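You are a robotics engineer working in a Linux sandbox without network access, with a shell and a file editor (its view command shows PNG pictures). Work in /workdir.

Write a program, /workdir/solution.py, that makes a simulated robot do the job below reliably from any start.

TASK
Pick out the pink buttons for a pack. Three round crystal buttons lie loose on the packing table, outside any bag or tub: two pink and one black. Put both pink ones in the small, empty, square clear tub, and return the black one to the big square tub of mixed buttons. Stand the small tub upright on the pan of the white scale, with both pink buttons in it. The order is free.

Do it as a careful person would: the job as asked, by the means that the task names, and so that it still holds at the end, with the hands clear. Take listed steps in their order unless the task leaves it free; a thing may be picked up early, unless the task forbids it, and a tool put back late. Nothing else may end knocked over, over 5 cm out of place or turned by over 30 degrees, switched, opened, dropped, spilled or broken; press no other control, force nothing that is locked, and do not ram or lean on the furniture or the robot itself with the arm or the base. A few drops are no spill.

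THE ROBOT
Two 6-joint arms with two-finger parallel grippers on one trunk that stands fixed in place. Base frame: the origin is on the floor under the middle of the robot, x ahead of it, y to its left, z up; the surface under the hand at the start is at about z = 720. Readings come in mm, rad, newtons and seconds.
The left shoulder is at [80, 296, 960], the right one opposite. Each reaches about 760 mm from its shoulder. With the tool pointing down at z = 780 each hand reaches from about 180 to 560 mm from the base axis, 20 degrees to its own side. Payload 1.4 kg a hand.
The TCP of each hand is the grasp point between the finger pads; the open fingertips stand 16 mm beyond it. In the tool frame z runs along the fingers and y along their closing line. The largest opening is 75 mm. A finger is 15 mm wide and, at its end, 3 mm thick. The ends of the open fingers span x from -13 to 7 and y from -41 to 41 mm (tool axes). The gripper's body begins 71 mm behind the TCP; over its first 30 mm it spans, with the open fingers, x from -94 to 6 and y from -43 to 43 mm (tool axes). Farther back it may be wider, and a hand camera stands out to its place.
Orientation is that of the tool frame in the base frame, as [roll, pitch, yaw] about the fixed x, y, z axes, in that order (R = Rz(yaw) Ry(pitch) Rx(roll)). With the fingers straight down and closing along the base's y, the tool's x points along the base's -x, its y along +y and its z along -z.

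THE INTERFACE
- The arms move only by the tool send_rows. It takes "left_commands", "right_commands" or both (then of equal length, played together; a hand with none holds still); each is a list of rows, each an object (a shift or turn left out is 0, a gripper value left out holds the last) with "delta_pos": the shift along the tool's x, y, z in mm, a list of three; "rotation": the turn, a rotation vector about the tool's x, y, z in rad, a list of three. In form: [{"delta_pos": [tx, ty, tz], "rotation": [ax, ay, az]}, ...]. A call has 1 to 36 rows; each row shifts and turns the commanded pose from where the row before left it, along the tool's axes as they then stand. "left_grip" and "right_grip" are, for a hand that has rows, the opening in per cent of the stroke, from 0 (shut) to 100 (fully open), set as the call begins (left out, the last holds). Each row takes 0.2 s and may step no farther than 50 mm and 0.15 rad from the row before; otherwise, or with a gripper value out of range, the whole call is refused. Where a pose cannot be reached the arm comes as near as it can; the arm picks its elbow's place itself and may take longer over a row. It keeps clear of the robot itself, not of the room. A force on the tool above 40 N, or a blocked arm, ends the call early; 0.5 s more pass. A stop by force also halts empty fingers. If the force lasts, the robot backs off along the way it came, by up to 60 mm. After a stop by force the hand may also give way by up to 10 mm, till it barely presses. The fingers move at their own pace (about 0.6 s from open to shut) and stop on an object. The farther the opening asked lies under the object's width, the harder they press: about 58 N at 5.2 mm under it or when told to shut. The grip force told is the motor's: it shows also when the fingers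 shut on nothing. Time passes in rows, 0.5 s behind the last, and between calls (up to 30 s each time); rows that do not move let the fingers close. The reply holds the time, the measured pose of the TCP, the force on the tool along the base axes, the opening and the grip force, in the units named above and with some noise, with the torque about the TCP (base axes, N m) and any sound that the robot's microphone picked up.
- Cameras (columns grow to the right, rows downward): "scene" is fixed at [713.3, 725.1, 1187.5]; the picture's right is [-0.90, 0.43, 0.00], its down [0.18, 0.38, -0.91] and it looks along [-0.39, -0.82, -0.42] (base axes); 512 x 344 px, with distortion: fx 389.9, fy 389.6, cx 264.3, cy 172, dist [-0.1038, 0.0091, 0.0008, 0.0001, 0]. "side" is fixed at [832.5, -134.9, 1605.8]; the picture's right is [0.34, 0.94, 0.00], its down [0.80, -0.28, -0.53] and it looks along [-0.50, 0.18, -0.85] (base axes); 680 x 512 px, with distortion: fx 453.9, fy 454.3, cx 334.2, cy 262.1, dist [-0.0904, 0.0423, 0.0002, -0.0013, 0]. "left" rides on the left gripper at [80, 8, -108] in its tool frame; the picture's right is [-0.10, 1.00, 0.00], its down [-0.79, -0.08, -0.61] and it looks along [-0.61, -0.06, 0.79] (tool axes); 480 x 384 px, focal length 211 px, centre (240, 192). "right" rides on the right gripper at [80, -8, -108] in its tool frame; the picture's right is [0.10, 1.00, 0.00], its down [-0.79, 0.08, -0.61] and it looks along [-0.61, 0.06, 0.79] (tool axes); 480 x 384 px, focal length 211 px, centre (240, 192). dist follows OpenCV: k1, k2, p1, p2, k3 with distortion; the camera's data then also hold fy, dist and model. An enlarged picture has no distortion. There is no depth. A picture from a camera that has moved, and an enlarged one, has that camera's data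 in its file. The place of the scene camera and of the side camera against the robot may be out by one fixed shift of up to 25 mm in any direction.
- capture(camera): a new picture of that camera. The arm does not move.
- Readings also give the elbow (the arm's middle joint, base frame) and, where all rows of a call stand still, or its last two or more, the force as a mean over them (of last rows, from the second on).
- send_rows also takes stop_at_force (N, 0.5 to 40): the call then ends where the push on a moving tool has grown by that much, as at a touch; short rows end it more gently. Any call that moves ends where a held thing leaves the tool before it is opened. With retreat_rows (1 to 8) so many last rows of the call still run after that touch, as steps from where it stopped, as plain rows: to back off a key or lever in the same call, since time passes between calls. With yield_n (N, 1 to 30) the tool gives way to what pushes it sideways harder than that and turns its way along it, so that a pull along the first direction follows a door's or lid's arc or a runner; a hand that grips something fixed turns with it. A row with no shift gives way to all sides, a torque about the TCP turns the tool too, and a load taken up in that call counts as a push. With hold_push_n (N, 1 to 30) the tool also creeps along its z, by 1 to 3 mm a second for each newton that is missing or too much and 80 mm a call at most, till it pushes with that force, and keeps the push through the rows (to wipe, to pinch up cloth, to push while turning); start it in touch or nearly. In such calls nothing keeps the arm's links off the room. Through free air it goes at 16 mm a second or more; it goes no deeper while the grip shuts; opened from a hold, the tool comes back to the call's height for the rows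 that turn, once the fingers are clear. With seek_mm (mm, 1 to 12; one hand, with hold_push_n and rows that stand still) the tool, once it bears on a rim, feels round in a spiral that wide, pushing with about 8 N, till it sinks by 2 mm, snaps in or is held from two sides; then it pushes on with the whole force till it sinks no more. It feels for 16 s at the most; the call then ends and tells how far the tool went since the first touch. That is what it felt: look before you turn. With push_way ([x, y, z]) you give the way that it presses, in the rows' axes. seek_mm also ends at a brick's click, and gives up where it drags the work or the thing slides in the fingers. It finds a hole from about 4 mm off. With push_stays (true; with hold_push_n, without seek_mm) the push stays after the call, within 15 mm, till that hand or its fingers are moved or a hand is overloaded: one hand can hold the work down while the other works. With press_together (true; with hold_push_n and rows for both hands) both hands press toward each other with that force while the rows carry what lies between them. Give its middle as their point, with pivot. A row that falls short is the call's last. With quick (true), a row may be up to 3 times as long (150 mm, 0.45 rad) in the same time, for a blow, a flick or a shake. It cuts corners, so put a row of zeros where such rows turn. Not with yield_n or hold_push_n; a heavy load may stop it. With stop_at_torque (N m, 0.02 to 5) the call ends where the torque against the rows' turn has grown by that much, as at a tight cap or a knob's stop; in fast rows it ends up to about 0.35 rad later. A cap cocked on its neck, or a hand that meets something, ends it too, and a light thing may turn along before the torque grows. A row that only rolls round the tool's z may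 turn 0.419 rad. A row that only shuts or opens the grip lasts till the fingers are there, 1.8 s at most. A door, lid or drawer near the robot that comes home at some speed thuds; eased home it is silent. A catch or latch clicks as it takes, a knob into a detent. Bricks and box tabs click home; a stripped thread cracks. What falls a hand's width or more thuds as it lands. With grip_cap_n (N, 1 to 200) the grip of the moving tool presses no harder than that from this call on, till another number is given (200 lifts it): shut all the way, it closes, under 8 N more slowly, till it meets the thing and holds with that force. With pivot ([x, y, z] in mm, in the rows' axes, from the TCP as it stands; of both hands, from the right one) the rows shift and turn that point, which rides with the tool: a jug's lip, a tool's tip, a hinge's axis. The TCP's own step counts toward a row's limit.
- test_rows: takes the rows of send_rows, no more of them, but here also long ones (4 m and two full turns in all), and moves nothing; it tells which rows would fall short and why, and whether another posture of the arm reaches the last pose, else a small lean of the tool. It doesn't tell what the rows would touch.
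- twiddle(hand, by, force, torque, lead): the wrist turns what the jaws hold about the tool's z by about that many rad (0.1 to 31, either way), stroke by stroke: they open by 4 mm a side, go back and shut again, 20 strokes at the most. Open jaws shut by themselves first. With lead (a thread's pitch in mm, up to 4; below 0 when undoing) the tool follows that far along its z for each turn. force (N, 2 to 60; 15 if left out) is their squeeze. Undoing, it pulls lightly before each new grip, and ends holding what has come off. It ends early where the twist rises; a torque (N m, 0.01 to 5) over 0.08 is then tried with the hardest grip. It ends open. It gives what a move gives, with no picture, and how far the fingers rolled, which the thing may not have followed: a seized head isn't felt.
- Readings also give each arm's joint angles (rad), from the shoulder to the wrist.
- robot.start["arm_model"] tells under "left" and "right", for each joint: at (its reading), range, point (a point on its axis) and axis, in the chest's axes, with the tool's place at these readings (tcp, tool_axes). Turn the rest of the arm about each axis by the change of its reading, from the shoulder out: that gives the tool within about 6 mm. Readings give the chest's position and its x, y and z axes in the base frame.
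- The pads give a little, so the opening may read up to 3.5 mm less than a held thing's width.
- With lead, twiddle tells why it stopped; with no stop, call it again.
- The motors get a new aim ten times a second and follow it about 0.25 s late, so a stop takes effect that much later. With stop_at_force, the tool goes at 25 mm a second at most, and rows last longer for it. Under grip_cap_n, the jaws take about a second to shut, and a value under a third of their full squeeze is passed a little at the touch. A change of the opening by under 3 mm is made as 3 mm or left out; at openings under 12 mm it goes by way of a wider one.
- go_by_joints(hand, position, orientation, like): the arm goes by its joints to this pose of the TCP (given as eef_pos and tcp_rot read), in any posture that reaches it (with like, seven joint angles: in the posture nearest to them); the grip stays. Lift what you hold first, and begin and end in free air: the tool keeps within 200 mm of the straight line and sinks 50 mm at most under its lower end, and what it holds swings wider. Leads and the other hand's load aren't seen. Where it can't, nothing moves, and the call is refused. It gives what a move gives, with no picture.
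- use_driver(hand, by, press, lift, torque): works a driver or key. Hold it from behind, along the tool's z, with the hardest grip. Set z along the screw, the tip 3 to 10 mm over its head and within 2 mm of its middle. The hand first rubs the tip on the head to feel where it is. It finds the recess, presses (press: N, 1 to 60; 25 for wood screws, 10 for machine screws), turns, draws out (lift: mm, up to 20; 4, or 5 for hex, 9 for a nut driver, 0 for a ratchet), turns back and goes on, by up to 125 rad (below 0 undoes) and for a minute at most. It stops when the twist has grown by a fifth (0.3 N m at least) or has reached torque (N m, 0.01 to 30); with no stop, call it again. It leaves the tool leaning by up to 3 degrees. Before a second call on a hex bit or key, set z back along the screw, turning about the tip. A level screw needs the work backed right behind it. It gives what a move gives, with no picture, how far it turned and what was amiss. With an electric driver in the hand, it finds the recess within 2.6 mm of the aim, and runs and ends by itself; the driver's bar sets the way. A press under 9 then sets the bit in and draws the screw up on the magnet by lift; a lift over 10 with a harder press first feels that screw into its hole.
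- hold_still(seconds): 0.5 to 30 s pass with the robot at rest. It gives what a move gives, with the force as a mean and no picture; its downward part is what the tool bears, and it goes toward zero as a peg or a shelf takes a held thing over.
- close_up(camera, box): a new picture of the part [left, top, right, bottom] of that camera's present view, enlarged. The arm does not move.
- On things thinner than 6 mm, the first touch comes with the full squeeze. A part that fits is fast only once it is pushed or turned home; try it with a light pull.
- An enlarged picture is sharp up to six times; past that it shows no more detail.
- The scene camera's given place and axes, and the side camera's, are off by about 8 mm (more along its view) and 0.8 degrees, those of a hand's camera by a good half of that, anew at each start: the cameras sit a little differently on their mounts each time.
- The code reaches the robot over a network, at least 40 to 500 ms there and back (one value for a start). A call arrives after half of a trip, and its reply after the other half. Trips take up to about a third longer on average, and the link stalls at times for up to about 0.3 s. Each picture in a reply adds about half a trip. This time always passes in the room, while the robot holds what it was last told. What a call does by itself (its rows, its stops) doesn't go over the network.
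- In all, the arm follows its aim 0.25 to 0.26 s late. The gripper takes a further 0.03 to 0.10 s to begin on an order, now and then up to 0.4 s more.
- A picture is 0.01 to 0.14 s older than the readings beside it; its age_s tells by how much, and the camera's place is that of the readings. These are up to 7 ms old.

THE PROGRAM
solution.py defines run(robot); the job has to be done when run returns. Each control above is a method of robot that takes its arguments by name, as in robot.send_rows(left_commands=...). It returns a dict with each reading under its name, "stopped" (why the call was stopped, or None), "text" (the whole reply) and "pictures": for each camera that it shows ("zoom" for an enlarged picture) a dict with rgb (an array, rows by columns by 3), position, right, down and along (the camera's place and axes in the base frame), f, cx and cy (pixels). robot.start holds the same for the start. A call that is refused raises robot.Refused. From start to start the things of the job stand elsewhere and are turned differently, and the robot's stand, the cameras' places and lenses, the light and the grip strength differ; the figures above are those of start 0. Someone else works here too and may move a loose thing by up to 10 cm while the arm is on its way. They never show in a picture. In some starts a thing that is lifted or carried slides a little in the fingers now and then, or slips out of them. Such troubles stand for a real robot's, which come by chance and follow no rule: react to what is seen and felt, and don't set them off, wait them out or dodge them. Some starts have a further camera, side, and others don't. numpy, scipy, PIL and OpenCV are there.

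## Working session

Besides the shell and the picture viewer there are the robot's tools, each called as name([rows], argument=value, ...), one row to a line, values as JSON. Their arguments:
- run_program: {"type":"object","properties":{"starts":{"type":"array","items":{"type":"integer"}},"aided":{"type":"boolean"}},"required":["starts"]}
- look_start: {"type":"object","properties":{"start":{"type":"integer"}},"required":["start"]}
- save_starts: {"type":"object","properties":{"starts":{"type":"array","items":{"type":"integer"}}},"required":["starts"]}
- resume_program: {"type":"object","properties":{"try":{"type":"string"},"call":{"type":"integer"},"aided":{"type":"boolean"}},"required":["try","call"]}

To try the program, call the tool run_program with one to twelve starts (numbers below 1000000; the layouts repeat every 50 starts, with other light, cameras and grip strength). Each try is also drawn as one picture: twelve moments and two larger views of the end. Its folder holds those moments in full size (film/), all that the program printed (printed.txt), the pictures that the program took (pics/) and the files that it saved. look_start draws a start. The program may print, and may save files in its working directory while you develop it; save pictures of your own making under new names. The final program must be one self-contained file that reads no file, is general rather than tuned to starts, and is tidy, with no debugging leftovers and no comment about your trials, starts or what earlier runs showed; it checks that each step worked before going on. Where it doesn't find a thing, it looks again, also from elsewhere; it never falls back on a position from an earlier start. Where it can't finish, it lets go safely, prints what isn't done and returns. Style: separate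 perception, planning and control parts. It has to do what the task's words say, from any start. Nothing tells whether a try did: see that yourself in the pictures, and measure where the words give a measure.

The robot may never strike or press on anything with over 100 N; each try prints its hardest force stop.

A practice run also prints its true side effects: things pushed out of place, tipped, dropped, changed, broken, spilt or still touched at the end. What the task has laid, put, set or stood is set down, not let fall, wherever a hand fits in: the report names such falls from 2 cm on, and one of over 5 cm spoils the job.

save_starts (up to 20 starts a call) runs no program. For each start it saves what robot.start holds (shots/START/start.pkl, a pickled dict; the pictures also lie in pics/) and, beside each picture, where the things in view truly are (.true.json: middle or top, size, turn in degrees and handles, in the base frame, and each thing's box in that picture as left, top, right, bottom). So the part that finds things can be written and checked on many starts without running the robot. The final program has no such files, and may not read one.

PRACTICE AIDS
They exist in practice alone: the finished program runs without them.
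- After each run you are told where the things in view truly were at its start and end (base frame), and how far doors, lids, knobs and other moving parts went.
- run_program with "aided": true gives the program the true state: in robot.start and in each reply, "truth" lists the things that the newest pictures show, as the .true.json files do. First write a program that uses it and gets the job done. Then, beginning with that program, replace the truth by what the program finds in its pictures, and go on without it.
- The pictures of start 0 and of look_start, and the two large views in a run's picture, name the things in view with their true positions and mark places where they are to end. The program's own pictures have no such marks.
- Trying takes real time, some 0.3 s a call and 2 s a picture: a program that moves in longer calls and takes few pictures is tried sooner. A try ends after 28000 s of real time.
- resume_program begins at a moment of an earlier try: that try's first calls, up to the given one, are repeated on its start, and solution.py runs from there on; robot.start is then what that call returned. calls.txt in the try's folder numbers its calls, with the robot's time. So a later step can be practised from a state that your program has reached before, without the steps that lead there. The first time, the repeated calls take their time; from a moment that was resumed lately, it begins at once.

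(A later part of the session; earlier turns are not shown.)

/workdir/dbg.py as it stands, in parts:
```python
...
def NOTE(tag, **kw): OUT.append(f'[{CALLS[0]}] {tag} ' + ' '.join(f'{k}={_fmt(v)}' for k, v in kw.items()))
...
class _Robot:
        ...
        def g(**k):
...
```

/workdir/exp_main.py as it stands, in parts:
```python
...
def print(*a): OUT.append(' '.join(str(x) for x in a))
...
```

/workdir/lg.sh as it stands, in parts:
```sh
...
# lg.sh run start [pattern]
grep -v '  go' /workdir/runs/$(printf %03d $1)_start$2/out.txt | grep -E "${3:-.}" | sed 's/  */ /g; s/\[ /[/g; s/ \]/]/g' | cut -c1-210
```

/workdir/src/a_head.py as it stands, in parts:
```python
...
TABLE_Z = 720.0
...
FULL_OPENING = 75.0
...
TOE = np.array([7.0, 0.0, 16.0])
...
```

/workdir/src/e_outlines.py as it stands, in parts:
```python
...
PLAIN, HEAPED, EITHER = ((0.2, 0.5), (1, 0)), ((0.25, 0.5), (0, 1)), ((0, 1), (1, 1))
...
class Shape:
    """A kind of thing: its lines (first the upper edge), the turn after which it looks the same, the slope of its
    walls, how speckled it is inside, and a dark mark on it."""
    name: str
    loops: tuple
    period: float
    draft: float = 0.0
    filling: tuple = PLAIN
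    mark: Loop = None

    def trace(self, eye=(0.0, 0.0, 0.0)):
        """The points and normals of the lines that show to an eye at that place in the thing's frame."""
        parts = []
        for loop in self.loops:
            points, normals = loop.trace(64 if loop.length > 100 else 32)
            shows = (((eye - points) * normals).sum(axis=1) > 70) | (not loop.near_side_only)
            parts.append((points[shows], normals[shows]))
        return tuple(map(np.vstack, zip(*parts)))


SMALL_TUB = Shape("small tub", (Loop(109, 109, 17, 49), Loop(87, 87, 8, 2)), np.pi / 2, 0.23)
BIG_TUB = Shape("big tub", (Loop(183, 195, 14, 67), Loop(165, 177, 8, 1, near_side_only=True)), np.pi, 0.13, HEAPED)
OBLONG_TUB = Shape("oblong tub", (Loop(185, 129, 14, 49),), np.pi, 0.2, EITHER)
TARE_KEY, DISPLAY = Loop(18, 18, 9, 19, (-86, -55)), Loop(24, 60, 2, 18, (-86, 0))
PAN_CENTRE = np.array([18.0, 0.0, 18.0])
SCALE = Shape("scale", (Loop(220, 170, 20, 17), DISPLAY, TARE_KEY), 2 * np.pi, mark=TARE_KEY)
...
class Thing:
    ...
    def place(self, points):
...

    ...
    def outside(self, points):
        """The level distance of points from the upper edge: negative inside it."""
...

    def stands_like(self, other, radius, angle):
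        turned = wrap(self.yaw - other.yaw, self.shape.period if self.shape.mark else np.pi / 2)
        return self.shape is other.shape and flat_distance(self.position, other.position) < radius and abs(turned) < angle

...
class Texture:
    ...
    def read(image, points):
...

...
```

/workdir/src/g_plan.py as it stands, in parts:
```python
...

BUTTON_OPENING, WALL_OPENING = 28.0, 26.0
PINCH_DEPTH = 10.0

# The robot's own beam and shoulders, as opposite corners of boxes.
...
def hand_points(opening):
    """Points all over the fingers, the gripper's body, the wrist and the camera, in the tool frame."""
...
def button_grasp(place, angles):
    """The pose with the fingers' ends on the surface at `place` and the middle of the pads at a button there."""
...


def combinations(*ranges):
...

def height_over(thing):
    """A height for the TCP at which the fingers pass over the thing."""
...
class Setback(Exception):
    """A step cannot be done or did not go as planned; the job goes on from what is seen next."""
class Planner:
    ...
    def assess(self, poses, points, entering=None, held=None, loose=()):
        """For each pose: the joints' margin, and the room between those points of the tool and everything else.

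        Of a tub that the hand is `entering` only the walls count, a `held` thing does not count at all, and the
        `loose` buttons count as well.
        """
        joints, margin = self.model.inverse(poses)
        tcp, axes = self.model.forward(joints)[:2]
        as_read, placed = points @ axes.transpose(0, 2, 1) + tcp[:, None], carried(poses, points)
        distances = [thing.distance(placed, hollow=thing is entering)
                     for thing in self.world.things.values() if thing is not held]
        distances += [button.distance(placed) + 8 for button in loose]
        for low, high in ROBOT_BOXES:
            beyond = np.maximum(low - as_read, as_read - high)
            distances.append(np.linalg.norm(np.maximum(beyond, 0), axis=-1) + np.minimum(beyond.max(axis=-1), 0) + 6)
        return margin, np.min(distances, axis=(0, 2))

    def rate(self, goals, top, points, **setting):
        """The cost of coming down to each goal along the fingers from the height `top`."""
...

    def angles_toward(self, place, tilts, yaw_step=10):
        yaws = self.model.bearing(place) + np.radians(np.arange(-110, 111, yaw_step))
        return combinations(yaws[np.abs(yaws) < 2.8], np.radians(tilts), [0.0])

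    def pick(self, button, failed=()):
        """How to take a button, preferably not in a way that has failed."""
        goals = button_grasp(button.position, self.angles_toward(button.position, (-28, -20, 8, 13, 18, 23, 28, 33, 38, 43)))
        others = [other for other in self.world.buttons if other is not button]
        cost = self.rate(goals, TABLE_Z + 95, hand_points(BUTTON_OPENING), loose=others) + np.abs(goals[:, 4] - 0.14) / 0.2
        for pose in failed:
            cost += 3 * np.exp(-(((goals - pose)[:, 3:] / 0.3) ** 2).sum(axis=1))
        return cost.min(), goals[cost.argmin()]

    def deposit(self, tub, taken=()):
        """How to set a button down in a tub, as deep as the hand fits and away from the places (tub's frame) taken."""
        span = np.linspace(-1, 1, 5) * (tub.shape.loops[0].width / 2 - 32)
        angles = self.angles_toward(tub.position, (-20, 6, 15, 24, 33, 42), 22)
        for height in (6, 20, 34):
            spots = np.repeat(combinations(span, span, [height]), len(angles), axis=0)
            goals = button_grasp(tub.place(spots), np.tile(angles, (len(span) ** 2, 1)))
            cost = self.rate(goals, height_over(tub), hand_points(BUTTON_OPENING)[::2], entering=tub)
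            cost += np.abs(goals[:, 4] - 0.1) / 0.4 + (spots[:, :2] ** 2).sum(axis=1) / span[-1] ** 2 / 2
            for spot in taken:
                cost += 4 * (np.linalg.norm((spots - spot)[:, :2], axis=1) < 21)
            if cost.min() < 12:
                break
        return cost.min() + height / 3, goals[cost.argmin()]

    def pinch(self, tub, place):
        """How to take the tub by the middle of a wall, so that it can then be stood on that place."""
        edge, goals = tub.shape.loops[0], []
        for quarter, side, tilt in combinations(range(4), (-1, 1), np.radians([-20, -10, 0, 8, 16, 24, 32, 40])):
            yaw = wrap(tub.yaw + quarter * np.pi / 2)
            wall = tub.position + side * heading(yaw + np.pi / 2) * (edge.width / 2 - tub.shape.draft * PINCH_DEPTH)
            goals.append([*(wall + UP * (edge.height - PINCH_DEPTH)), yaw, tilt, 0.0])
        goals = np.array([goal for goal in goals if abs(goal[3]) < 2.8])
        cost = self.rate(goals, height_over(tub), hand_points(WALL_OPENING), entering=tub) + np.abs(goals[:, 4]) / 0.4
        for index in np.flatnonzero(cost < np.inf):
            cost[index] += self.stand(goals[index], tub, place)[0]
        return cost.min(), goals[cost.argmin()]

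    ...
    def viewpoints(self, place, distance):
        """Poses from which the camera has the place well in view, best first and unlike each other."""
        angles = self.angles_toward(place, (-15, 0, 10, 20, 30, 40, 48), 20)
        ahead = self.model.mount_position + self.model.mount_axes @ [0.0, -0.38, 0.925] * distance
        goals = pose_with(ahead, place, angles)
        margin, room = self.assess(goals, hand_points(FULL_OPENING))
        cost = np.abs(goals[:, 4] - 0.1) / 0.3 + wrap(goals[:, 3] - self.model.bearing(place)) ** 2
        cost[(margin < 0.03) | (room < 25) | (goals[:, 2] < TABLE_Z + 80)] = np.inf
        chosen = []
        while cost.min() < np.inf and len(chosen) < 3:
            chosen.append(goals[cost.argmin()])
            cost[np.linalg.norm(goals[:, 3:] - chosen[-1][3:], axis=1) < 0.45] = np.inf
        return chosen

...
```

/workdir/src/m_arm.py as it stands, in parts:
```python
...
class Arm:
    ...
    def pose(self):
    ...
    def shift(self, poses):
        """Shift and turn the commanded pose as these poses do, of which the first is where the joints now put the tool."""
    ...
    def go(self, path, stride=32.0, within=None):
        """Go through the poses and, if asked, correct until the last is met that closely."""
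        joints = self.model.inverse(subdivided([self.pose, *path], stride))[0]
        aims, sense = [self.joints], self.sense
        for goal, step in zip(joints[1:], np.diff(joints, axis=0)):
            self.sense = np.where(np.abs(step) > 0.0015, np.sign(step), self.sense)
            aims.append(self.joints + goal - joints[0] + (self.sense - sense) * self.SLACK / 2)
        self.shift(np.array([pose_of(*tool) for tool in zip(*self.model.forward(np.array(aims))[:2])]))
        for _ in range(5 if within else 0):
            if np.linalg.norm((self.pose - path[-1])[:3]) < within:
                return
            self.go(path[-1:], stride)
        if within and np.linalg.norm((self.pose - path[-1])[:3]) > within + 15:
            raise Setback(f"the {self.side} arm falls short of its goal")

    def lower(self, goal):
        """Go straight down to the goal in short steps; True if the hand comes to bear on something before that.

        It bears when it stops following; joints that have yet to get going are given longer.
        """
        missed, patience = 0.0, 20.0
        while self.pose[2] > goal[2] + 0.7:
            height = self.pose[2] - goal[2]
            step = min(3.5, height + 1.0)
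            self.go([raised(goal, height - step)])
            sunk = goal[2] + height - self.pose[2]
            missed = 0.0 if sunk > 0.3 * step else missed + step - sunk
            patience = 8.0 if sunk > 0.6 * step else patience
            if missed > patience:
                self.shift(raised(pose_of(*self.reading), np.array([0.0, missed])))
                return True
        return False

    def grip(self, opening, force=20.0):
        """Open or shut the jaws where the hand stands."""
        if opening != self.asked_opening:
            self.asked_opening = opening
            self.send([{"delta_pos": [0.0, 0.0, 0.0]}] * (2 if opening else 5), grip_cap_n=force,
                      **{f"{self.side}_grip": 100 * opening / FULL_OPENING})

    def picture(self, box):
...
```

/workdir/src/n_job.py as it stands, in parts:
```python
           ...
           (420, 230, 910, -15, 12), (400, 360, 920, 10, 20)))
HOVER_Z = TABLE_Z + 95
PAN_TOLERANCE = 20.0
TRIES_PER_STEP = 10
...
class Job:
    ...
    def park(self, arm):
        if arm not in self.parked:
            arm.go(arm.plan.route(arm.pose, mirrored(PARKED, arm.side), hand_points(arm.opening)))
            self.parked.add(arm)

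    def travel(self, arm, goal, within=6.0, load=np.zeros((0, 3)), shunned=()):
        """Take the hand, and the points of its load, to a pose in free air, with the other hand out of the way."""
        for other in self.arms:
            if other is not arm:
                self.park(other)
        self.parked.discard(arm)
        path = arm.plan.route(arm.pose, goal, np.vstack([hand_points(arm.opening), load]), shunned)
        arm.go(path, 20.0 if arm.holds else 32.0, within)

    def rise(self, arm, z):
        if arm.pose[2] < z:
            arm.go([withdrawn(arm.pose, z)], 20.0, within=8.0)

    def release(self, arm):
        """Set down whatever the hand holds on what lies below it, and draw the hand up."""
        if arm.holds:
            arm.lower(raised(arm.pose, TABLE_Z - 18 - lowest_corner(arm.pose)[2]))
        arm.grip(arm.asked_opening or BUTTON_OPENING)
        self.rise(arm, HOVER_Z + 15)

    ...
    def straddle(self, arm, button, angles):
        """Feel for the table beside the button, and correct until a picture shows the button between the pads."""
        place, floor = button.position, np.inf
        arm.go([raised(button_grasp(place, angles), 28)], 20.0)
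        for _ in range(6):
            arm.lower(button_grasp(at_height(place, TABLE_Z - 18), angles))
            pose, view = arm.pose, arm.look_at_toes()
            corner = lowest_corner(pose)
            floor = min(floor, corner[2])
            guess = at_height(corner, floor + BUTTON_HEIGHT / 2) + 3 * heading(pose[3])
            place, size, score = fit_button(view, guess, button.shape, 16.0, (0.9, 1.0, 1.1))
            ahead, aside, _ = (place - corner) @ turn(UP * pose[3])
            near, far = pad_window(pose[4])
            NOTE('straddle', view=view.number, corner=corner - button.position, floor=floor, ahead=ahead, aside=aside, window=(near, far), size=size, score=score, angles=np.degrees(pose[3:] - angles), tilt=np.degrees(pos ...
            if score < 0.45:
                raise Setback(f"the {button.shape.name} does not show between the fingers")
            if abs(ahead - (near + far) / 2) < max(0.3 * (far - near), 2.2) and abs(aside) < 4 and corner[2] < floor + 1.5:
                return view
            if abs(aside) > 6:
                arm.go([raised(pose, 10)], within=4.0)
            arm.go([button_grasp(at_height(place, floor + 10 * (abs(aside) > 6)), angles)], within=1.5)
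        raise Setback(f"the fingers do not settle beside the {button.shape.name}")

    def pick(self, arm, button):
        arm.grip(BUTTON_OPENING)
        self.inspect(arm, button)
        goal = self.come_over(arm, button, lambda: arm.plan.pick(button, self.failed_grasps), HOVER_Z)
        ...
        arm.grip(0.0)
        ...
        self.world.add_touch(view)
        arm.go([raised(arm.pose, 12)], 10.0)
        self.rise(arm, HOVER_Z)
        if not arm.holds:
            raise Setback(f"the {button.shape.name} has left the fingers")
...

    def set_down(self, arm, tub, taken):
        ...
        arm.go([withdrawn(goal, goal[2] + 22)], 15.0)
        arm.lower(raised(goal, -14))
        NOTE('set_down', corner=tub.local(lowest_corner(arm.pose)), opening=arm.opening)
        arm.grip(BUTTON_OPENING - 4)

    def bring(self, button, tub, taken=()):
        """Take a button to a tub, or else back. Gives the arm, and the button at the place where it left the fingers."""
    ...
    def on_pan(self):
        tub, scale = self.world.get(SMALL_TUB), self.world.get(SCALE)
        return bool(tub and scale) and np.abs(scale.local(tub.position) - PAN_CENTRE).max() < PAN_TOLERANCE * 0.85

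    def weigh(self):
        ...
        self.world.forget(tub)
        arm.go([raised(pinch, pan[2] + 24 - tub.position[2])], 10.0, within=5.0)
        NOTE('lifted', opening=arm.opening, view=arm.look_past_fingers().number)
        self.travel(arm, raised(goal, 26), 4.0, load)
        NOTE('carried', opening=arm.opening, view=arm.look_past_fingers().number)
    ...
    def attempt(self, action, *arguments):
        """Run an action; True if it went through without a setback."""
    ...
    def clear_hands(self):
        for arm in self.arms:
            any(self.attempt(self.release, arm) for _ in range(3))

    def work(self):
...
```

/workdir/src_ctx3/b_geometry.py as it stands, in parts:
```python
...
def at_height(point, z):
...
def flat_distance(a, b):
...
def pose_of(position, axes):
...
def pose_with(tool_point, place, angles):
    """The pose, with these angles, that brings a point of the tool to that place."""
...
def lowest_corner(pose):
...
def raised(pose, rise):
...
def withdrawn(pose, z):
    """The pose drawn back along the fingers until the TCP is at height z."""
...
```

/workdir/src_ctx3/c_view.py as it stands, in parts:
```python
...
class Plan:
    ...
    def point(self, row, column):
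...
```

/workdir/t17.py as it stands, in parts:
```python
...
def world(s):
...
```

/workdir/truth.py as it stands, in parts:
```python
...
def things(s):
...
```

```bash
cd /workdir && cat > ed.py <<'E'
def sub(f, pairs):
    f='/workdir/src/'+f; s=open(f).read()
    for a,b in pairs:
        assert s.count(a)==1,(f,a,s.count(a))
        s=s.replace(a,b)
    open(f,'w').write(s)
def between(f,a,b,new):
    f='/workdir/src/'+f; s=open(f).read(); i=s.index(a); j=s.index(b,i); open(f,'w').write(s[:i]+new+s[j:])
E
python - <<'E'
from ed import *
sub('e_outlines.py',[
('''walls, how speckled it is inside, and a dark mark on it."""''','''walls, the height at which a button comes to lie in it, how speckled it is inside, and a dark mark on it."""'''),
('''    filling: tuple = PLAIN
''','''    bed: float = 0.0
    filling: tuple = PLAIN
'''),
('np.pi / 2, 0.23)','np.pi / 2, 0.23, 5.0)'),
('np.pi, 0.13, HEAPED)','np.pi, 0.13, 17.0, HEAPED)'),
('np.pi, 0.2, EITHER)','np.pi, 0.2, filling=EITHER)'),
])
sub('g_plan.py',[
('PINCH_DEPTH = 10.0\n','PINCH_DEPTH, PINCH_ROLL = 10.0, 0.105  # the roll lays the pads flat on the sloping wall, so the tub hangs level\n'),
('yaw, tilt, 0.0])','yaw, tilt, -side * PINCH_ROLL])'),
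('np.minimum(beyond.max(axis=-1), 0) + 6)','np.minimum(beyond.max(axis=-1), 0))'),
('''        for height in (6, 20, 34):
''','''        for extra in (0, 8, 16):
'''),
('combinations(span, span, [height])','combinations(span, span, [tub.shape.bed + extra])'),
('cost.min() + height / 3,','cost.min() + extra / 3,'),
('''    def angles_toward(''','''    def sight_line(self, target):
        """Points, in the tool frame, of a narrow beam from the camera most of the way to that point of the tool."""
        line = np.linspace(self.model.mount_position, target, 16)[:11]
        return np.vstack([line + [x, y, 0] for x, y in combinations((-4, 4), (-4, 4))])

    def angles_toward('''),
('(-28, -20, 8, 13,','(-33, -27, -20, 8, 13,'),
('''        cost = self.rate(goals, TABLE_Z + 95, hand_points(BUTTON_OPENING), loose=others) + np.abs(goals[:, 4] - 0.14) / 0.2
''','''        points = np.vstack([hand_points(BUTTON_OPENING), self.sight_line(TOE + [6, 0, 0])])
        cost = self.rate(goals, HOVER_Z, points, loose=others) + np.abs(goals[:, 4] - 0.14) / 0.2
'''),
('''        ahead = self.model.mount_position + self.model.mount_axes @ [0.0, -0.38, 0.925] * distance
        goals = pose_with(ahead, place, angles)
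        margin, room = self.assess(goals, hand_points(FULL_OPENING))
''','''        ahead = self.model.mount_position + self.model.mount_axes @ [0.0, -0.38, 0.925] * distance
        goals = pose_with(ahead, place, angles)
        margin, room = self.assess(goals, hand_points(FULL_OPENING))
        margin[self.assess(goals, self.sight_line(ahead))[1] < 0] = -1
'''),
('room < 25','room < 20'),
('BUTTON_OPENING, WALL_OPENING = 28.0, 26.0\n','BUTTON_OPENING, WALL_OPENING = 28.0, 26.0\nHOVER_Z = TABLE_Z + 95\n'),
])
between('m_arm.py','        for _ in range(5 if within','    def grip(','''        for _ in range(5 if within else 0):
            if np.linalg.norm((self.pose - path[-1])[:3]) < within:
                return
            self.go(path[-1:], stride)
        if np.linalg.norm((self.pose - path[-1])[:3]) > (within + 15 if within else 35):
            raise Setback(f"the {self.side} arm falls short of its goal")

    def nudge(self, rise):
        self.shift(raised(pose_of(*self.reading), np.array([0.0, rise])))

    def lower(self, goal):
        """Go straight down to the goal in short steps; True if the hand comes to bear on something before that.

        It bears when it has stopped following for longer than the joints' friction explains at that reach.
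        """
        missed, limit = 0.0, max(7.0, flat_distance(goal, self.model.points[0]) / 30)
        while self.pose[2] > goal[2] + 0.7:
            height = self.pose[2] - goal[2]
            step = min(3.5, height + 1.0)
            if missed > 2:
                self.nudge(-step)
            else:
                self.go([raised(goal, height - step)])
            sunk = max(goal[2] + height - self.pose[2], 0.0)
            NOTE('  sunk', sunk=sunk, missed=missed, limit=limit)
            missed = 0.0 if sunk > 0.6 * step else missed + step - sunk
            if missed > limit:
                self.nudge(missed)
                return True
        return False

''')
sub('n_job.py',[
('HOVER_Z = TABLE_Z + 95\n',''),
('''        self.parked.discard(arm)
''','''        self.parked.discard(arm)
        self.rise(arm, TABLE_Z + 60)
'''),
('''        if arm not in self.parked:
''','''        if arm not in self.parked:
            self.rise(arm, HOVER_Z)
'''),
('''    def rise(self, arm, z):
        if arm.pose[2] < z:
            arm.go([withdrawn(arm.pose, z)], 20.0, within=8.0)
''','''    def rise(self, arm, z):
        """Lift the hand off what is under it, and draw it back along the fingers to that height."""
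        if arm.pose[2] < z - 8:
            lifted = raised(arm.pose, min(12, z - arm.pose[2]))
            arm.go([lifted], 10.0)
            arm.go([withdrawn(lifted, z)], 20.0, within=8.0)
'''),
('''        arm.go([raised(arm.pose, 12)], 10.0)
        self.rise(arm, HOVER_Z)
''','''        self.rise(arm, HOVER_Z)
'''),
('''        for _ in range(6):
            arm.lower(button_grasp(at_height(place, TABLE_Z - 18), angles))
''','''        for _ in range(6):
            arm.lower(button_grasp(at_height(place, TABLE_Z - 18), angles))
'''),
('''            if abs(aside) > 6:
                arm.go([raised(pose, 10)], within=4.0)
            arm.go([button_grasp(at_height(place, floor + 10 * (abs(aside) > 6)), angles)], within=1.5)
''','''            arm.go([raised(pose, 12)], within=5.0)
            arm.go([raised(button_grasp(at_height(place, corner[2]), angles), 12)], within=2.0)
'''),
('''        arm.lower(raised(goal, -14))
''','''        arm.lower(raised(goal, 0 if tub.shape.filling is HEAPED else -14))
'''),
('''            if arm.holds:
                self.rise(arm, height_over(tub))
''','''            if arm.holds and not tub.contains(lowest_corner(arm.pose)):
                self.rise(arm, height_over(tub))
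'''),
('''        arm.grip(BUTTON_OPENING - 4)

''','''        arm.grip(RELEASE_OPENING)

'''),
('''        arm.grip(arm.asked_opening or BUTTON_OPENING)
''','''        arm.grip(arm.asked_opening or RELEASE_OPENING)
'''),
('''            any(self.attempt(self.release, arm) for _ in range(3))
''','''            for _ in range(3):
                if self.attempt(self.release, arm):
                    break
                self.attempt(arm.go, [arm.pose + [8, 0, 12, 0, 0, 0]])  # up and away from the robot's body
'''),
('PAN_TOLERANCE = 20.0','PAN_TOLERANCE = 17.0'),('PAN_TOLERANCE * 0.85','PAN_TOLERANCE'),
('pan[2] + 24 - tub','pan[2] + 22 - tub'),('raised(goal, 26)','raised(goal, 22)'),
])
sub('g_plan.py',[('BUTTON_OPENING, WALL_OPENING = 28.0, 26.0','BUTTON_OPENING, RELEASE_OPENING, WALL_OPENING = 28.0, 24.0, 26.0')])
sub('e_outlines.py',[('''    def stands_like(''','''    def contains(self, point):
        return self.outside(point) < -10 and point[2] < self.position[2] + self.shape.loops[0].height

    def stands_like(''')])
E
sed -i "s/grep -v '  go'/grep -vE '  go|  sunk'/" lg.sh
cat > t25.py <<'E'
from t17 import *
def one(s):
    W,P=world(s); o=f'{s:2d}'
    for b in W.buttons:
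        r={h:p.pick(b) for h,p in P.items()}; h=min(r,key=lambda h:r[h][0]); c,g=r[h]
        room=min(P[h].assess(withdrawn(g[None],z),hand_points(28))[1][0] for z in (g[2],770,815))
        o+=f' |{h[0]}{c:5.1f} y{np.degrees(g[3]):4.0f} t{np.degrees(g[4]):3.0f} r{room:3.0f} v{len(P[h].viewpoints(b.position,248))}'
    o+=' ||'
    for h,p in P.items(): o+=f' {h[0]}{p.deposit(W.things[SMALL_TUB])[0]:4.1f}'
    p=P['left']; c,g=p.deposit(W.things[BIG_TUB]); o+=f' B{c:4.1f} t{np.degrees(g[4]):3.0f} z{lowest_corner(g)[2]-720:.0f}'
    o+=f" T{P['right'].pinch(W.things[SMALL_TUB],W.things[SCALE].place(PAN_CENTRE))[0]:4.1f}"
    return o
if __name__=='__main__':
  with Pool(2) as p:
    for o in p.imap(one,[int(a) for a in sys.argv[1:]] or range(40)): print(o)
E
./build.sh; python t25.py 1 8 9 10 18 21 22 26 27 31 32 33 36 37
```

```text
1531 solution.py
 1 |r  1.2 y  92 t 18 r 20 v3 |l  4.5 y -80 t 43 r 19 v3 |l  0.7 y  -2 t  8 r 55 v3 || l 1.1 r 2.5 B 0.5 t  6 z17 T 4.3
 8 |r  3.1 y  71 t-20 r 16 v3 |l  0.3 y -11 t  8 r 24 v3 |l  2.9 y -79 t 28 r 19 v3 || l 0.5 r 1.5 B 2.2 t 24 z17 T 4.1
 9 |l  0.3 y -55 t  8 r 22 v3 |l  0.0 y -18 t  8 r 28 v3 |l  0.1 y -14 t  8 r 24 v3 || l 1.7 r 5.0 B 0.8 t  6 z17 T 4.2
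10 |l  0.6 y -91 t  8 r 18 v3 |l  0.0 y  -7 t  8 r 56 v3 |l  3.8 y  -4 t 33 r 29 v3 || l 1.2 r 1.4 B 1.5 t 15 z17 T 3.9
18 |r  0.1 y  72 t  8 r 24 v3 |l  2.9 y  -7 t 33 r 18 v3 |l  0.4 y   2 t  8 r 76 v3 || l 0.7 r 0.8 B 2.1 t 24 z17 T 3.2
21 |l  0.7 y -87 t  8 r 18 v3 |l  0.0 y   6 t  8 r 54 v3 |l  0.3 y   8 t  8 r 82 v3 || l 1.1 r 1.5 B 0.6 t  6 z17 T 4.3
22 |r  0.0 y  34 t  8 r 47 v3 |l  1.3 y  -7 t 13 r 88 v3 |l  3.7 y  -3 t 33 r132 v3 || l 1.4 r 1.3 B17.3 t 42 z33 T 4.9
26 |r  1.3 y  76 t  8 r 31 v3 |l  0.6 y  -9 t  8 r 52 v3 |l  1.3 y  -6 t 13 r 81 v3 || l 0.3 r 1.3 B 2.0 t 24 z17 T 3.9
27 |r  0.0 y  52 t  8 r 27 v3 |l  9.5 y -23 t 43 r  5 v3 |l  0.4 y   1 t  8 r 19 v3 || l 0.6 r 1.5 B 2.0 t 24 z17 T 5.0
31 |r  0.1 y  36 t  8 r 30 v3 |l  2.9 y -59 t 33 r 20 v3 |l  0.4 y   7 t  8 r103 v3 || l 0.4 r 1.5 B 2.3 t 24 z17 T 4.3
32 |r  8.4 y  20 t-33 r  9 v3 |l  0.1 y -42 t  8 r 23 v3 |l  0.0 y -14 t  8 r 32 v3 || l 0.4 r 0.7 B 1.4 t 15 z17 T 2.9
33 |r  3.8 y  32 t-33 r 22 v3 |l  5.4 y -92 t 43 r 17 v3 |l  1.7 y -18 t 13 r 17 v3 || l 1.3 r 2.9 B 0.9 t  6 z17 T 3.6
36 |r  0.2 y  35 t  8 r 41 v3 |l  4.8 y -38 t 38 r 18 v3 |l  0.3 y   1 t  8 r 81 v3 || l 0.4 r 0.8 B 2.9 t 33 z17 T 3.8
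37 |r  0.0 y  33 t  8 r 23 v3 |l  3.7 y -15 t 33 r 46 v3 |l  0.3 y -17 t  8 r 64 v3 || l 0.6 r 0.9 B 6.4 t 42 z17 T 4.4
```

run_program(starts=[32,33,37,1,8,9,18,21], aided=true)

```text
start 32: the program ran to its end; ended at 296 s after 220 calls; force stops 0; side effects: none; picture: runs/015_start32/film.png
truly, at the start (base frame, mm): crystal button middle [295.0, 205.0, 723.0], turned 122.0 degrees; small tub middle [279.0, 71.0, 745.0], turned -48.0 degrees; crystal button middle [176.0, -103.0, 723.0], turned 156.0 degrees; button scale pan top [478.0, -180.0, 738.0], turned -90.0 degrees; crystal button middle [398.0, 215.0, 723.0], turned 107.0 degrees; square tub middle [589.0, 87.0, 754.0], turned -91.0 degrees; button scale tare button middle [374.0, -235.0, 739.0], slid to -0.0 (shut 0.0, open 2.0); button scale middle [460.0, -180.0, 729.0], turned -90.0 degrees; lilac crystal button middle [552.0, 287.0, 723.0], turned -6.0 degrees; lilac crystal button middle [564.0, 262.0, 723.0], turned 26.0 degrees; lilac crystal button middle [566.0, 280.0, 723.0], turned 5.0 degrees; lilac crystal button middle [567.0, 297.0, 723.0], turned -76.0 degrees; lilac crystal button middle [578.0, 268.0, 723.0], turned 86.0 degrees; small zip bag middle [584.0, 287.0, 724.0], its own corners [[532.0, 296.0, 725.0], [556.0, 242.0, 725.0], [637.0, 278.0, 722.0], [612.0, 332.0, 721.0]], 100% lying open; lilac crystal button middle [581.0, 301.0, 723.0], turned -36.0 degrees; lilac crystal button middle [586.0, 287.0, 723.0], turned -86.0 degrees
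truly, at the end (base frame, mm): crystal button middle [499.0, -151.0, 745.0], turned 81.0 degrees; small tub middle [479.0, -181.0, 763.0], turned -84.0 degrees; crystal button middle [487.0, -177.0, 745.0], turned 42.0 degrees; button scale pan top [478.0, -180.0, 738.0], turned -90.0 degrees; crystal button middle [559.0, 90.0, 736.0], turned 48.0 degrees; square tub middle [589.0, 87.0, 754.0], turned -91.0 degrees; button scale tare button middle [374.0, -235.0, 739.0], slid to -0.0 (shut 0.0, open 2.0); lilac crystal button middle [475.0, 484.0, 728.0], turned 84.0 degrees; lilac crystal button middle [474.0, 499.0, 728.0], turned 55.0 degrees; lilac crystal button middle [489.0, 487.0, 729.0], turned -66.0 degrees; lilac crystal button middle [488.0, 500.0, 730.0], turned 84.0 degrees; crystal button middle [473.0, 534.0, 727.0], turned -24.0 degrees; lilac crystal button middle [498.0, 476.0, 732.0], turned -13.0 degrees; narrow zip bag of seven lilac buttons middle [504.0, 488.0, 735.0], its own corners [[457.0, 511.0, 730.0], [460.0, 459.0, 729.0], [553.0, 464.0, 738.0], [549.0, 517.0, 739.0]], 100% lying open; crystal button middle [474.0, 549.0, 727.0], turned -37.0 degrees; lilac crystal button middle [501.0, 495.0, 732.0], turned -43.0 degrees
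truly, parts that move: button scale tare button slides from 0 (shut) to 2 (open) mm: -0 at the start, -0 to -0 on the way, -0 at the end
Done.

start 33: the program ran to its end; ended at 421 s after 318 calls; force stops 0; side effects: none; picture: runs/015_start33/film.png
truly, at the start (base frame, mm): crystal button middle [524.0, 200.0, 723.0], turned 5.0 degrees; small tub middle [217.0, 163.0, 745.0], turned -106.0 degrees; crystal button middle [201.0, -122.0, 723.0], turned -132.0 degrees; button scale pan top [478.0, -180.0, 738.0], turned -90.0 degrees; crystal button middle [579.0, 223.0, 723.0], turned 34.0 degrees; square tub middle [550.0, 69.0, 754.0], turned -7.0 degrees; button scale tare button middle [374.0, -235.0, 739.0], slid to -0.0 (shut 0.0, open 2.0); button scale middle [460.0, -180.0, 729.0], turned -90.0 degrees; lilac crystal button middle [553.0, 287.0, 723.0], turned -6.0 degrees; lilac crystal button middle [564.0, 261.0, 723.0], turned 26.0 degrees; lilac crystal button middle [566.0, 280.0, 723.0], turned 4.0 degrees; lilac crystal button middle [567.0, 296.0, 723.0], turned -76.0 degrees; lilac crystal button middle [578.0, 268.0, 723.0], turned 86.0 degrees; small zip bag middle [584.0, 287.0, 724.0], its own corners [[532.0, 296.0, 725.0], [556.0, 242.0, 725.0], [637.0, 277.0, 722.0], [612.0, 332.0, 721.0]], 100% lying open; lilac crystal button middle [581.0, 301.0, 723.0], turned -36.0 degrees; lilac crystal button middle [586.0, 287.0, 723.0], turned -86.0 degrees
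truly, at the end (base frame, mm): crystal button middle [494.0, -176.0, 745.0], turned 134.0 degrees; small tub middle [482.0, -178.0, 763.0], turned -174.0 degrees; crystal button middle [478.0, -183.0, 745.0], turned 72.0 degrees; button scale pan top [478.0, -180.0, 738.0], turned -90.0 degrees; crystal button middle [522.0, 99.0, 732.0], turned 137.0 degrees; square tub middle [550.0, 69.0, 754.0], turned -7.0 degrees; button scale tare button middle [374.0, -235.0, 739.0], slid to -0.0 (shut 0.0, open 2.0); lilac crystal button middle [475.0, 484.0, 728.0], turned 84.0 degrees; lilac crystal button middle [474.0, 499.0, 728.0], turned 55.0 degrees; lilac crystal button middle [488.0, 500.0, 730.0], turned 84.0 degrees; narrow zip bag of seven lilac buttons middle [504.0, 488.0, 735.0], its own corners [[457.0, 511.0, 730.0], [460.0, 459.0, 729.0], [553.0, 464.0, 738.0], [549.0, 517.0, 739.0]], 100% lying open; lilac crystal button middle [501.0, 495.0, 732.0], turned -43.0 degrees; narrow zip bag of lilac buttons and one blue middle [508.0, 488.0, 727.0], its own corners [[556.0, 464.0, 729.0], [553.0, 517.0, 729.0], [460.0, 512.0, 726.0], [463.0, 459.0, 725.0]], 100% lying open; narrow zip bag of eight lilac buttons middle [500.0, 542.0, 734.0], its own corners [[547.0, 518.0, 728.0], [544.0, 571.0, 729.0], [452.0, 566.0, 738.0], [455.0, 513.0, 737.0]], 100% lying open; lilac crystal button middle [499.0, 544.0, 733.0], turned -33.0 degrees; oblong tub middle [502.0, 542.0, 745.0], turned -87.0 degrees
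truly, parts that move: button scale tare button slides from 0 (shut) to 2 (open) mm: -0 at the start, -0 to -0 on the way, -0 at the end
Setback: the pink button does not show between the fingers.
Setback: the left arm was stopped: stopped in row 4 (left hand): the held thing left the tool; the commanded pose is now the measured one.
Done.

start 37: the program ran to its end; ended at 323 s after 234 calls; force stops 0; side effects: none; picture: runs/015_start37/film.png
truly, at the start (base frame, mm): crystal button middle [488.0, 171.0, 723.0], turned -8.0 degrees; small tub middle [355.0, 50.0, 745.0], turned 24.0 degrees; crystal button middle [298.0, -147.0, 723.0], turned -162.0 degrees; button scale pan top [628.0, -280.0, 738.0], turned -90.0 degrees; crystal button middle [650.0, 138.0, 723.0], turned -142.0 degrees; square tub middle [650.0, -58.0, 754.0], turned 166.0 degrees; button scale tare button middle [524.0, -335.0, 739.0], slid to -0.0 (shut 0.0, open 2.0); button scale middle [610.0, -280.0, 729.0], turned -90.0 degrees; lilac crystal button middle [622.0, 484.0, 728.0], turned -72.0 degrees; crystal button middle [623.0, 434.0, 727.0], turned -24.0 degrees; crystal button middle [624.0, 449.0, 727.0], turned -37.0 degrees; crystal button middle [622.0, 510.0, 728.0], turned -18.0 degrees; hanging shirt middle [516.0, 755.0, 1187.0], its own corners [[219.0, 767.0, 918.0], [814.0, 741.0, 876.0], [713.0, 755.0, 1479.0], [314.0, 755.0, 1482.0]], 12% lying open; lilac crystal button middle [624.0, 399.0, 728.0], turned 55.0 degrees; lilac crystal button middle [629.0, 498.0, 728.0], turned -48.0 degrees; lilac crystal button middle [625.0, 384.0, 728.0], turned 84.0 degrees
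truly, at the end (base frame, mm): crystal button middle [647.0, -261.0, 745.0], turned -104.0 degrees; small tub middle [630.0, -277.0, 763.0], turned -48.0 degrees; crystal button middle [637.0, -287.0, 745.0], turned 156.0 degrees; button scale pan top [628.0, -280.0, 738.0], turned -90.0 degrees; crystal button middle [633.0, 10.0, 740.0], turned -179.0 degrees; square tub middle [650.0, -57.0, 754.0], turned 166.0 degrees; button scale tare button middle [524.0, -335.0, 739.0], slid to -0.0 (shut 0.0, open 2.0)
truly, parts that move: button scale tare button slides from 0 (shut) to 2 (open) mm: -0 at the start, -0 to -0 on the way, -0 at the end
Done.

start 1: the program ran to its end; ended at 332 s after 262 calls; force stops 0; side effects: none; picture: runs/015_start1/film.png
truly, at the start (base frame, mm): crystal button middle [466.0, 227.0, 723.0], turned -176.0 degrees; small tub middle [221.0, 141.0, 745.0], turned 34.0 degrees; crystal button middle [232.0, 19.0, 723.0], turned -153.0 degrees; button scale pan top [478.0, -130.0, 738.0], turned -90.0 degrees; crystal button middle [569.0, 281.0, 723.0], turned -97.0 degrees; square tub middle [495.0, 94.0, 754.0], turned 83.0 degrees; button scale tare button middle [374.0, -185.0, 739.0], slid to -0.0 (shut 0.0, open 2.0); button scale middle [460.0, -130.0, 729.0], turned -90.0 degrees; lilac crystal button middle [553.0, 337.0, 723.0], turned -6.0 degrees; lilac crystal button middle [564.0, 311.0, 723.0], turned 26.0 degrees; lilac crystal button middle [566.0, 330.0, 723.0], turned 4.0 degrees; lilac crystal button middle [567.0, 346.0, 723.0], turned -76.0 degrees; lilac crystal button middle [578.0, 318.0, 723.0], turned 86.0 degrees; small zip bag middle [584.0, 337.0, 724.0], its own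 corners [[532.0, 346.0, 725.0], [557.0, 292.0, 725.0], [637.0, 327.0, 722.0], [612.0, 382.0, 721.0]], 100% lying open; lilac crystal button middle [586.0, 337.0, 723.0], turned -86.0 degrees; lilac crystal button middle [581.0, 351.0, 723.0], turned -36.0 degrees
truly, at the end (base frame, mm): crystal button middle [496.0, -112.0, 745.0], turned 2.0 degrees; small tub middle [481.0, -130.0, 763.0], turned -7.0 degrees; crystal button middle [476.0, -126.0, 745.0], turned 166.0 degrees; button scale pan top [478.0, -130.0, 738.0], turned -90.0 degrees; crystal button middle [500.0, 75.0, 740.0], turned -47.0 degrees; square tub middle [536.0, 87.0, 754.0], turned 100.0 degrees; lilac crystal button middle [475.0, 534.0, 728.0], turned 84.0 degrees; lilac crystal button middle [474.0, 549.0, 728.0], turned 55.0 degrees; lilac crystal button middle [489.0, 537.0, 729.0], turned -66.0 degrees; lilac crystal button middle [488.0, 550.0, 730.0], turned 84.0 degrees; narrow zip bag of seven lilac buttons middle [504.0, 538.0, 735.0], its own corners [[457.0, 561.0, 730.0], [460.0, 509.0, 729.0], [553.0, 514.0, 738.0], [549.0, 567.0, 739.0]], 100% lying open; lilac crystal button middle [501.0, 545.0, 732.0], turned -43.0 degrees; crystal button middle [473.0, 584.0, 727.0], turned -24.0 degrees; button scale tare button middle [374.0, -185.0, 739.0], slid to -0.0 (shut 0.0, open 2.0); narrow zip bag of lilac buttons and one blue middle [508.0, 538.0, 727.0], its own corners [[556.0, 514.0, 729.0], [553.0, 567.0, 729.0], [460.0, 562.0, 726.0], [463.0, 509.0, 725.0]], 100% lying open; crystal button middle [474.0, 599.0, 727.0], turned -37.0 degrees
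truly, parts that move: button scale tare button slides from 0 (shut) to 2 (open) mm: -0 at the start, -0 to -0 on the way, -0 at the end
Done.

start 8: the program ran to its end; ended at 278 s after 232 calls; force stops 0; side effects: none; picture: runs/015_start8/film.png
truly, at the start (base frame, mm): crystal button middle [371.0, 253.0, 723.0], turned 25.0 degrees; small tub middle [363.0, 148.0, 745.0], turned 25.0 degrees; crystal button middle [213.0, -19.0, 723.0], turned 93.0 degrees; button scale pan top [528.0, -180.0, 738.0], turned -90.0 degrees; crystal button middle [488.0, 216.0, 723.0], turned 25.0 degrees; square tub middle [614.0, 45.0, 754.0], turned -3.0 degrees; button scale tare button middle [424.0, -235.0, 739.0], slid to -0.0 (shut 0.0, open 2.0); button scale middle [510.0, -180.0, 729.0], turned -90.0 degrees; lilac crystal button middle [603.0, 287.0, 723.0], turned -6.0 degrees; lilac crystal button middle [614.0, 261.0, 723.0], turned 26.0 degrees; lilac crystal button middle [616.0, 280.0, 723.0], turned 4.0 degrees; lilac crystal button middle [617.0, 296.0, 723.0], turned -76.0 degrees; lilac crystal button middle [628.0, 268.0, 723.0], turned 86.0 degrees; small zip bag middle [634.0, 287.0, 724.0], its own corners [[582.0, 296.0, 725.0], [606.0, 242.0, 725.0], [687.0, 277.0, 722.0], [662.0, 332.0, 721.0]], 100% lying open; lilac crystal button middle [631.0, 301.0, 723.0], turned -36.0 degrees; lilac crystal button middle [636.0, 287.0, 723.0], turned -86.0 degrees
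truly, at the end (base frame, mm): crystal button middle [557.0, -175.0, 745.0], turned -67.0 degrees; small tub middle [529.0, -177.0, 763.0], turned -6.0 degrees; crystal button middle [526.0, -162.0, 745.0], turned 144.0 degrees; button scale pan top [528.0, -180.0, 738.0], turned -90.0 degrees; crystal button middle [595.0, 75.0, 745.0], turned 4.0 degrees; square tub middle [614.0, 45.0, 754.0], turned -3.0 degrees; button scale tare button middle [424.0, -235.0, 739.0], slid to -0.0 (shut 0.0, open 2.0); lilac crystal button middle [538.0, 500.0, 730.0], turned 84.0 degrees; narrow zip bag of seven lilac buttons middle [554.0, 488.0, 735.0], its own corners [[507.0, 511.0, 730.0], [510.0, 459.0, 729.0], [603.0, 464.0, 738.0], [599.0, 517.0, 739.0]], 100% lying open; lilac crystal button middle [551.0, 495.0, 732.0], turned -43.0 degrees; narrow zip bag of eight lilac buttons middle [550.0, 542.0, 734.0], its own corners [[597.0, 518.0, 728.0], [594.0, 571.0, 729.0], [502.0, 566.0, 738.0], [505.0, 513.0, 737.0]], 100% lying open; narrow zip bag of lilac buttons and one blue middle [558.0, 488.0, 727.0], its own corners [[606.0, 464.0, 729.0], [603.0, 517.0, 729.0], [510.0, 512.0, 726.0], [513.0, 459.0, 725.0]], 100% lying open; oblong tub middle [552.0, 542.0, 745.0], turned -87.0 degrees; lilac crystal button middle [535.0, 586.0, 730.0], turned -35.0 degrees; crystal button middle [522.0, 610.0, 728.0], turned -18.0 degrees; lilac crystal button middle [529.0, 598.0, 728.0], turned -48.0 degrees
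truly, parts that move: button scale tare button slides from 0 (shut) to 2 (open) mm: -0 at the start, -0 to -0 on the way, -0 at the end
Done.

start 9: the program ran to its end; ended at 320 s after 268 calls; force stops 0; side effects: none; picture: runs/015_start9/film.png
truly, at the start (base frame, mm): crystal button middle [352.0, 204.0, 723.0], turned 174.0 degrees; small tub middle [208.0, 172.0, 745.0], turned -91.0 degrees; crystal button middle [366.0, -8.0, 723.0], turned -172.0 degrees; button scale pan top [478.0, -180.0, 738.0], turned -90.0 degrees; crystal button middle [409.0, 212.0, 723.0], turned -121.0 degrees; square tub middle [528.0, 58.0, 754.0], turned -75.0 degrees; button scale tare button middle [374.0, -235.0, 739.0], slid to -0.0 (shut 0.0, open 2.0); button scale middle [460.0, -180.0, 729.0], turned -90.0 degrees; lilac crystal button middle [552.0, 287.0, 723.0], turned -6.0 degrees; lilac crystal button middle [564.0, 262.0, 723.0], turned 26.0 degrees; lilac crystal button middle [566.0, 280.0, 723.0], turned 5.0 degrees; lilac crystal button middle [567.0, 297.0, 723.0], turned -76.0 degrees; lilac crystal button middle [578.0, 268.0, 723.0], turned 86.0 degrees; small zip bag middle [584.0, 287.0, 724.0], its own corners [[532.0, 296.0, 725.0], [556.0, 242.0, 725.0], [637.0, 278.0, 722.0], [612.0, 332.0, 721.0]], 100% lying open; lilac crystal button middle [581.0, 301.0, 723.0], turned -36.0 degrees; lilac crystal button middle [586.0, 287.0, 723.0], turned -86.0 degrees
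truly, at the end (base frame, mm): crystal button middle [497.0, -183.0, 745.0], turned 20.0 degrees; small tub middle [481.0, -180.0, 763.0], turned 176.0 degrees; crystal button middle [474.0, -183.0, 745.0], turned 87.0 degrees; button scale pan top [478.0, -180.0, 738.0], turned -90.0 degrees; crystal button middle [491.0, 75.0, 736.0], turned -172.0 degrees; square tub middle [528.0, 58.0, 754.0], turned -75.0 degrees; lilac crystal button middle [474.0, 499.0, 728.0], turned 55.0 degrees; button scale tare button middle [374.0, -235.0, 739.0], slid to -0.0 (shut 0.0, open 2.0); lilac crystal button middle [488.0, 500.0, 730.0], turned 84.0 degrees; crystal button middle [473.0, 534.0, 727.0], turned -24.0 degrees; narrow zip bag of seven lilac buttons middle [504.0, 488.0, 735.0], its own corners [[457.0, 511.0, 730.0], [460.0, 459.0, 729.0], [553.0, 464.0, 738.0], [549.0, 517.0, 739.0]], 100% lying open; lilac crystal button middle [501.0, 495.0, 732.0], turned -43.0 degrees; narrow zip bag of lilac buttons and one blue middle [508.0, 488.0, 727.0], its own corners [[556.0, 464.0, 729.0], [553.0, 517.0, 729.0], [460.0, 512.0, 726.0], [463.0, 459.0, 725.0]], 100% lying open; narrow zip bag of eight lilac buttons middle [500.0, 542.0, 734.0], its own corners [[547.0, 518.0, 728.0], [544.0, 571.0, 729.0], [452.0, 566.0, 738.0], [455.0, 513.0, 737.0]], 100% lying open; lilac crystal button middle [499.0, 544.0, 733.0], turned -33.0 degrees; lilac crystal button middle [472.0, 584.0, 728.0], turned -72.0 degrees
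truly, parts that move: button scale tare button slides from 0 (shut) to 2 (open) mm: -0 at the start, -0 to -0 on the way, -0 at the end
Done.

start 18: the program ran to its end; ended at 387 s after 251 calls; force stops 0; side effects: none; picture: runs/015_start18/film.png
truly, at the start (base frame, mm): crystal button middle [518.0, 318.0, 723.0], turned 35.0 degrees; small tub middle [234.0, 89.0, 745.0], turned -101.0 degrees; crystal button middle [240.0, -73.0, 723.0], turned -99.0 degrees; button scale pan top [528.0, -180.0, 738.0], turned -90.0 degrees; crystal button middle [492.0, 166.0, 723.0], turned -10.0 degrees; square tub middle [631.0, 104.0, 754.0], turned -91.0 degrees; button scale tare button middle [424.0, -235.0, 739.0], slid to -0.0 (shut 0.0, open 2.0); button scale middle [510.0, -180.0, 729.0], turned -90.0 degrees; lilac crystal button middle [524.0, 499.0, 728.0], turned 55.0 degrees; crystal button middle [523.0, 534.0, 727.0], turned -24.0 degrees; lilac crystal button middle [525.0, 484.0, 728.0], turned 84.0 degrees; crystal button middle [524.0, 549.0, 727.0], turned -37.0 degrees; lilac crystal button middle [534.0, 474.0, 729.0], turned 42.0 degrees; lilac crystal button middle [538.0, 500.0, 730.0], turned 84.0 degrees; crystal button middle [522.0, 610.0, 728.0], turned -18.0 degrees; lilac crystal button middle [535.0, 586.0, 730.0], turned -35.0 degrees
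truly, at the end (base frame, mm): crystal button middle [555.0, -180.0, 745.0], turned -132.0 degrees; small tub middle [526.0, -175.0, 763.0], turned 164.0 degrees; crystal button middle [516.0, -175.0, 745.0], turned -180.0 degrees; button scale pan top [528.0, -180.0, 738.0], turned -90.0 degrees; crystal button middle [599.0, 142.0, 735.0], turned -48.0 degrees; square tub middle [631.0, 104.0, 754.0], turned -91.0 degrees; button scale tare button middle [424.0, -235.0, 739.0], slid to -0.0 (shut 0.0, open 2.0); lilac crystal button middle [525.0, 484.0, 728.0], turned 84.0 degrees; lilac crystal button middle [524.0, 499.0, 728.0], turned 55.0 degrees; lilac crystal button middle [534.0, 474.0, 729.0], turned 42.0 degrees; crystal button middle [523.0, 534.0, 727.0], turned -24.0 degrees; lilac crystal button middle [538.0, 500.0, 730.0], turned 84.0 degrees; crystal button middle [524.0, 549.0, 727.0], turned -37.0 degrees; narrow zip bag of seven lilac buttons middle [554.0, 488.0, 735.0], its own corners [[507.0, 511.0, 730.0], [510.0, 459.0, 729.0], [603.0, 464.0, 738.0], [599.0, 517.0, 739.0]], 100% lying open; lilac crystal button middle [551.0, 495.0, 732.0], turned -43.0 degrees; lilac crystal button middle [551.0, 530.0, 733.0], turned -53.0 degrees
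truly, parts that move: button scale tare button slides from 0 (shut) to 2 (open) mm: -0 at the start, -0 to -0 on the way, -0 at the end
Done.

start 21: the program ran to its end; ended at 1322 s after 889 calls; force stops 0; side effects: none; picture: runs/015_start21/film.png
truly, at the start (base frame, mm): crystal button middle [343.0, 332.0, 723.0], turned 47.0 degrees; small tub middle [242.0, 206.0, 745.0], turned 53.0 degrees; crystal button middle [225.0, -97.0, 723.0], turned 165.0 degrees; button scale pan top [478.0, -130.0, 738.0], turned -90.0 degrees; crystal button middle [484.0, 359.0, 723.0], turned 118.0 degrees; square tub middle [522.0, 139.0, 754.0], turned 102.0 degrees; button scale tare button middle [374.0, -185.0, 739.0], slid to -0.0 (shut 0.0, open 2.0); button scale middle [460.0, -130.0, 729.0], turned -90.0 degrees; lilac crystal button middle [553.0, 337.0, 723.0], turned -6.0 degrees; lilac crystal button middle [564.0, 311.0, 723.0], turned 26.0 degrees; lilac crystal button middle [566.0, 330.0, 723.0], turned 4.0 degrees; lilac crystal button middle [567.0, 346.0, 723.0], turned -76.0 degrees; lilac crystal button middle [578.0, 318.0, 723.0], turned 86.0 degrees; small zip bag middle [584.0, 337.0, 724.0], its own corners [[532.0, 346.0, 725.0], [557.0, 292.0, 725.0], [637.0, 327.0, 722.0], [612.0, 382.0, 721.0]], 100% lying open; lilac crystal button middle [581.0, 351.0, 723.0], turned -36.0 degrees; lilac crystal button middle [586.0, 337.0, 723.0], turned -86.0 degrees
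truly, at the end (base frame, mm): crystal button middle [334.0, 362.0, 723.0], turned 50.0 degrees; small tub middle [482.0, -126.0, 763.0], turned 2.0 degrees; crystal button middle [475.0, -124.0, 745.0], turned 97.0 degrees; button scale pan top [478.0, -130.0, 738.0], turned -90.0 degrees; crystal button middle [489.0, 131.0, 739.0], turned 34.0 degrees; square tub middle [524.0, 139.0, 754.0], turned 103.0 degrees; lilac crystal button middle [475.0, 534.0, 728.0], turned 84.0 degrees; lilac crystal button middle [484.0, 524.0, 729.0], turned 42.0 degrees; lilac crystal button middle [474.0, 549.0, 728.0], turned 55.0 degrees; lilac crystal button middle [489.0, 537.0, 729.0], turned -66.0 degrees; lilac crystal button middle [498.0, 526.0, 732.0], turned -13.0 degrees; lilac crystal button middle [488.0, 550.0, 730.0], turned 84.0 degrees; narrow zip bag of seven lilac buttons middle [504.0, 538.0, 735.0], its own corners [[457.0, 561.0, 730.0], [460.0, 509.0, 729.0], [553.0, 514.0, 738.0], [549.0, 567.0, 739.0]], 100% lying open; lilac crystal button middle [501.0, 545.0, 732.0], turned -43.0 degrees; crystal button middle [473.0, 584.0, 727.0], turned -24.0 degrees; button scale tare button middle [374.0, -185.0, 739.0], slid to -0.0 (shut 0.0, open 2.0)
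truly, parts that move: button scale tare button slides from 0 (shut) to 2 (open) mm: -0 at the start, -0 to -0 on the way, -0 at the end
Setback: the small tub does not show from near by.
Setback: the pink button does not show in the small tub.
Setback: the small tub does not show from near by.
Setback: the pink button does not show in the small tub.
Setback: the small tub does not show from near by.
Setback: the pink button does not show in the small tub.
Setback: the small tub does not show from near by.
Setback: the pink button does not show in the small tub.
Setback: the small tub does not show from near by.
Setback: the pink button does not show in the small tub.
Setback: the small tub does not show from near by.
Setback: the pink button does not show in the small tub.
Setback: the small tub does not show from near by.
Setback: the pink button does not show in the small tub.
Setback: the small tub does not show from near by.
Setback: the pink button does not show in the small tub.
Setback: the small tub does not show from near by.
Setback: the pink button does not show in the small tub.
Not done: a pink button is not in the small tub.
```

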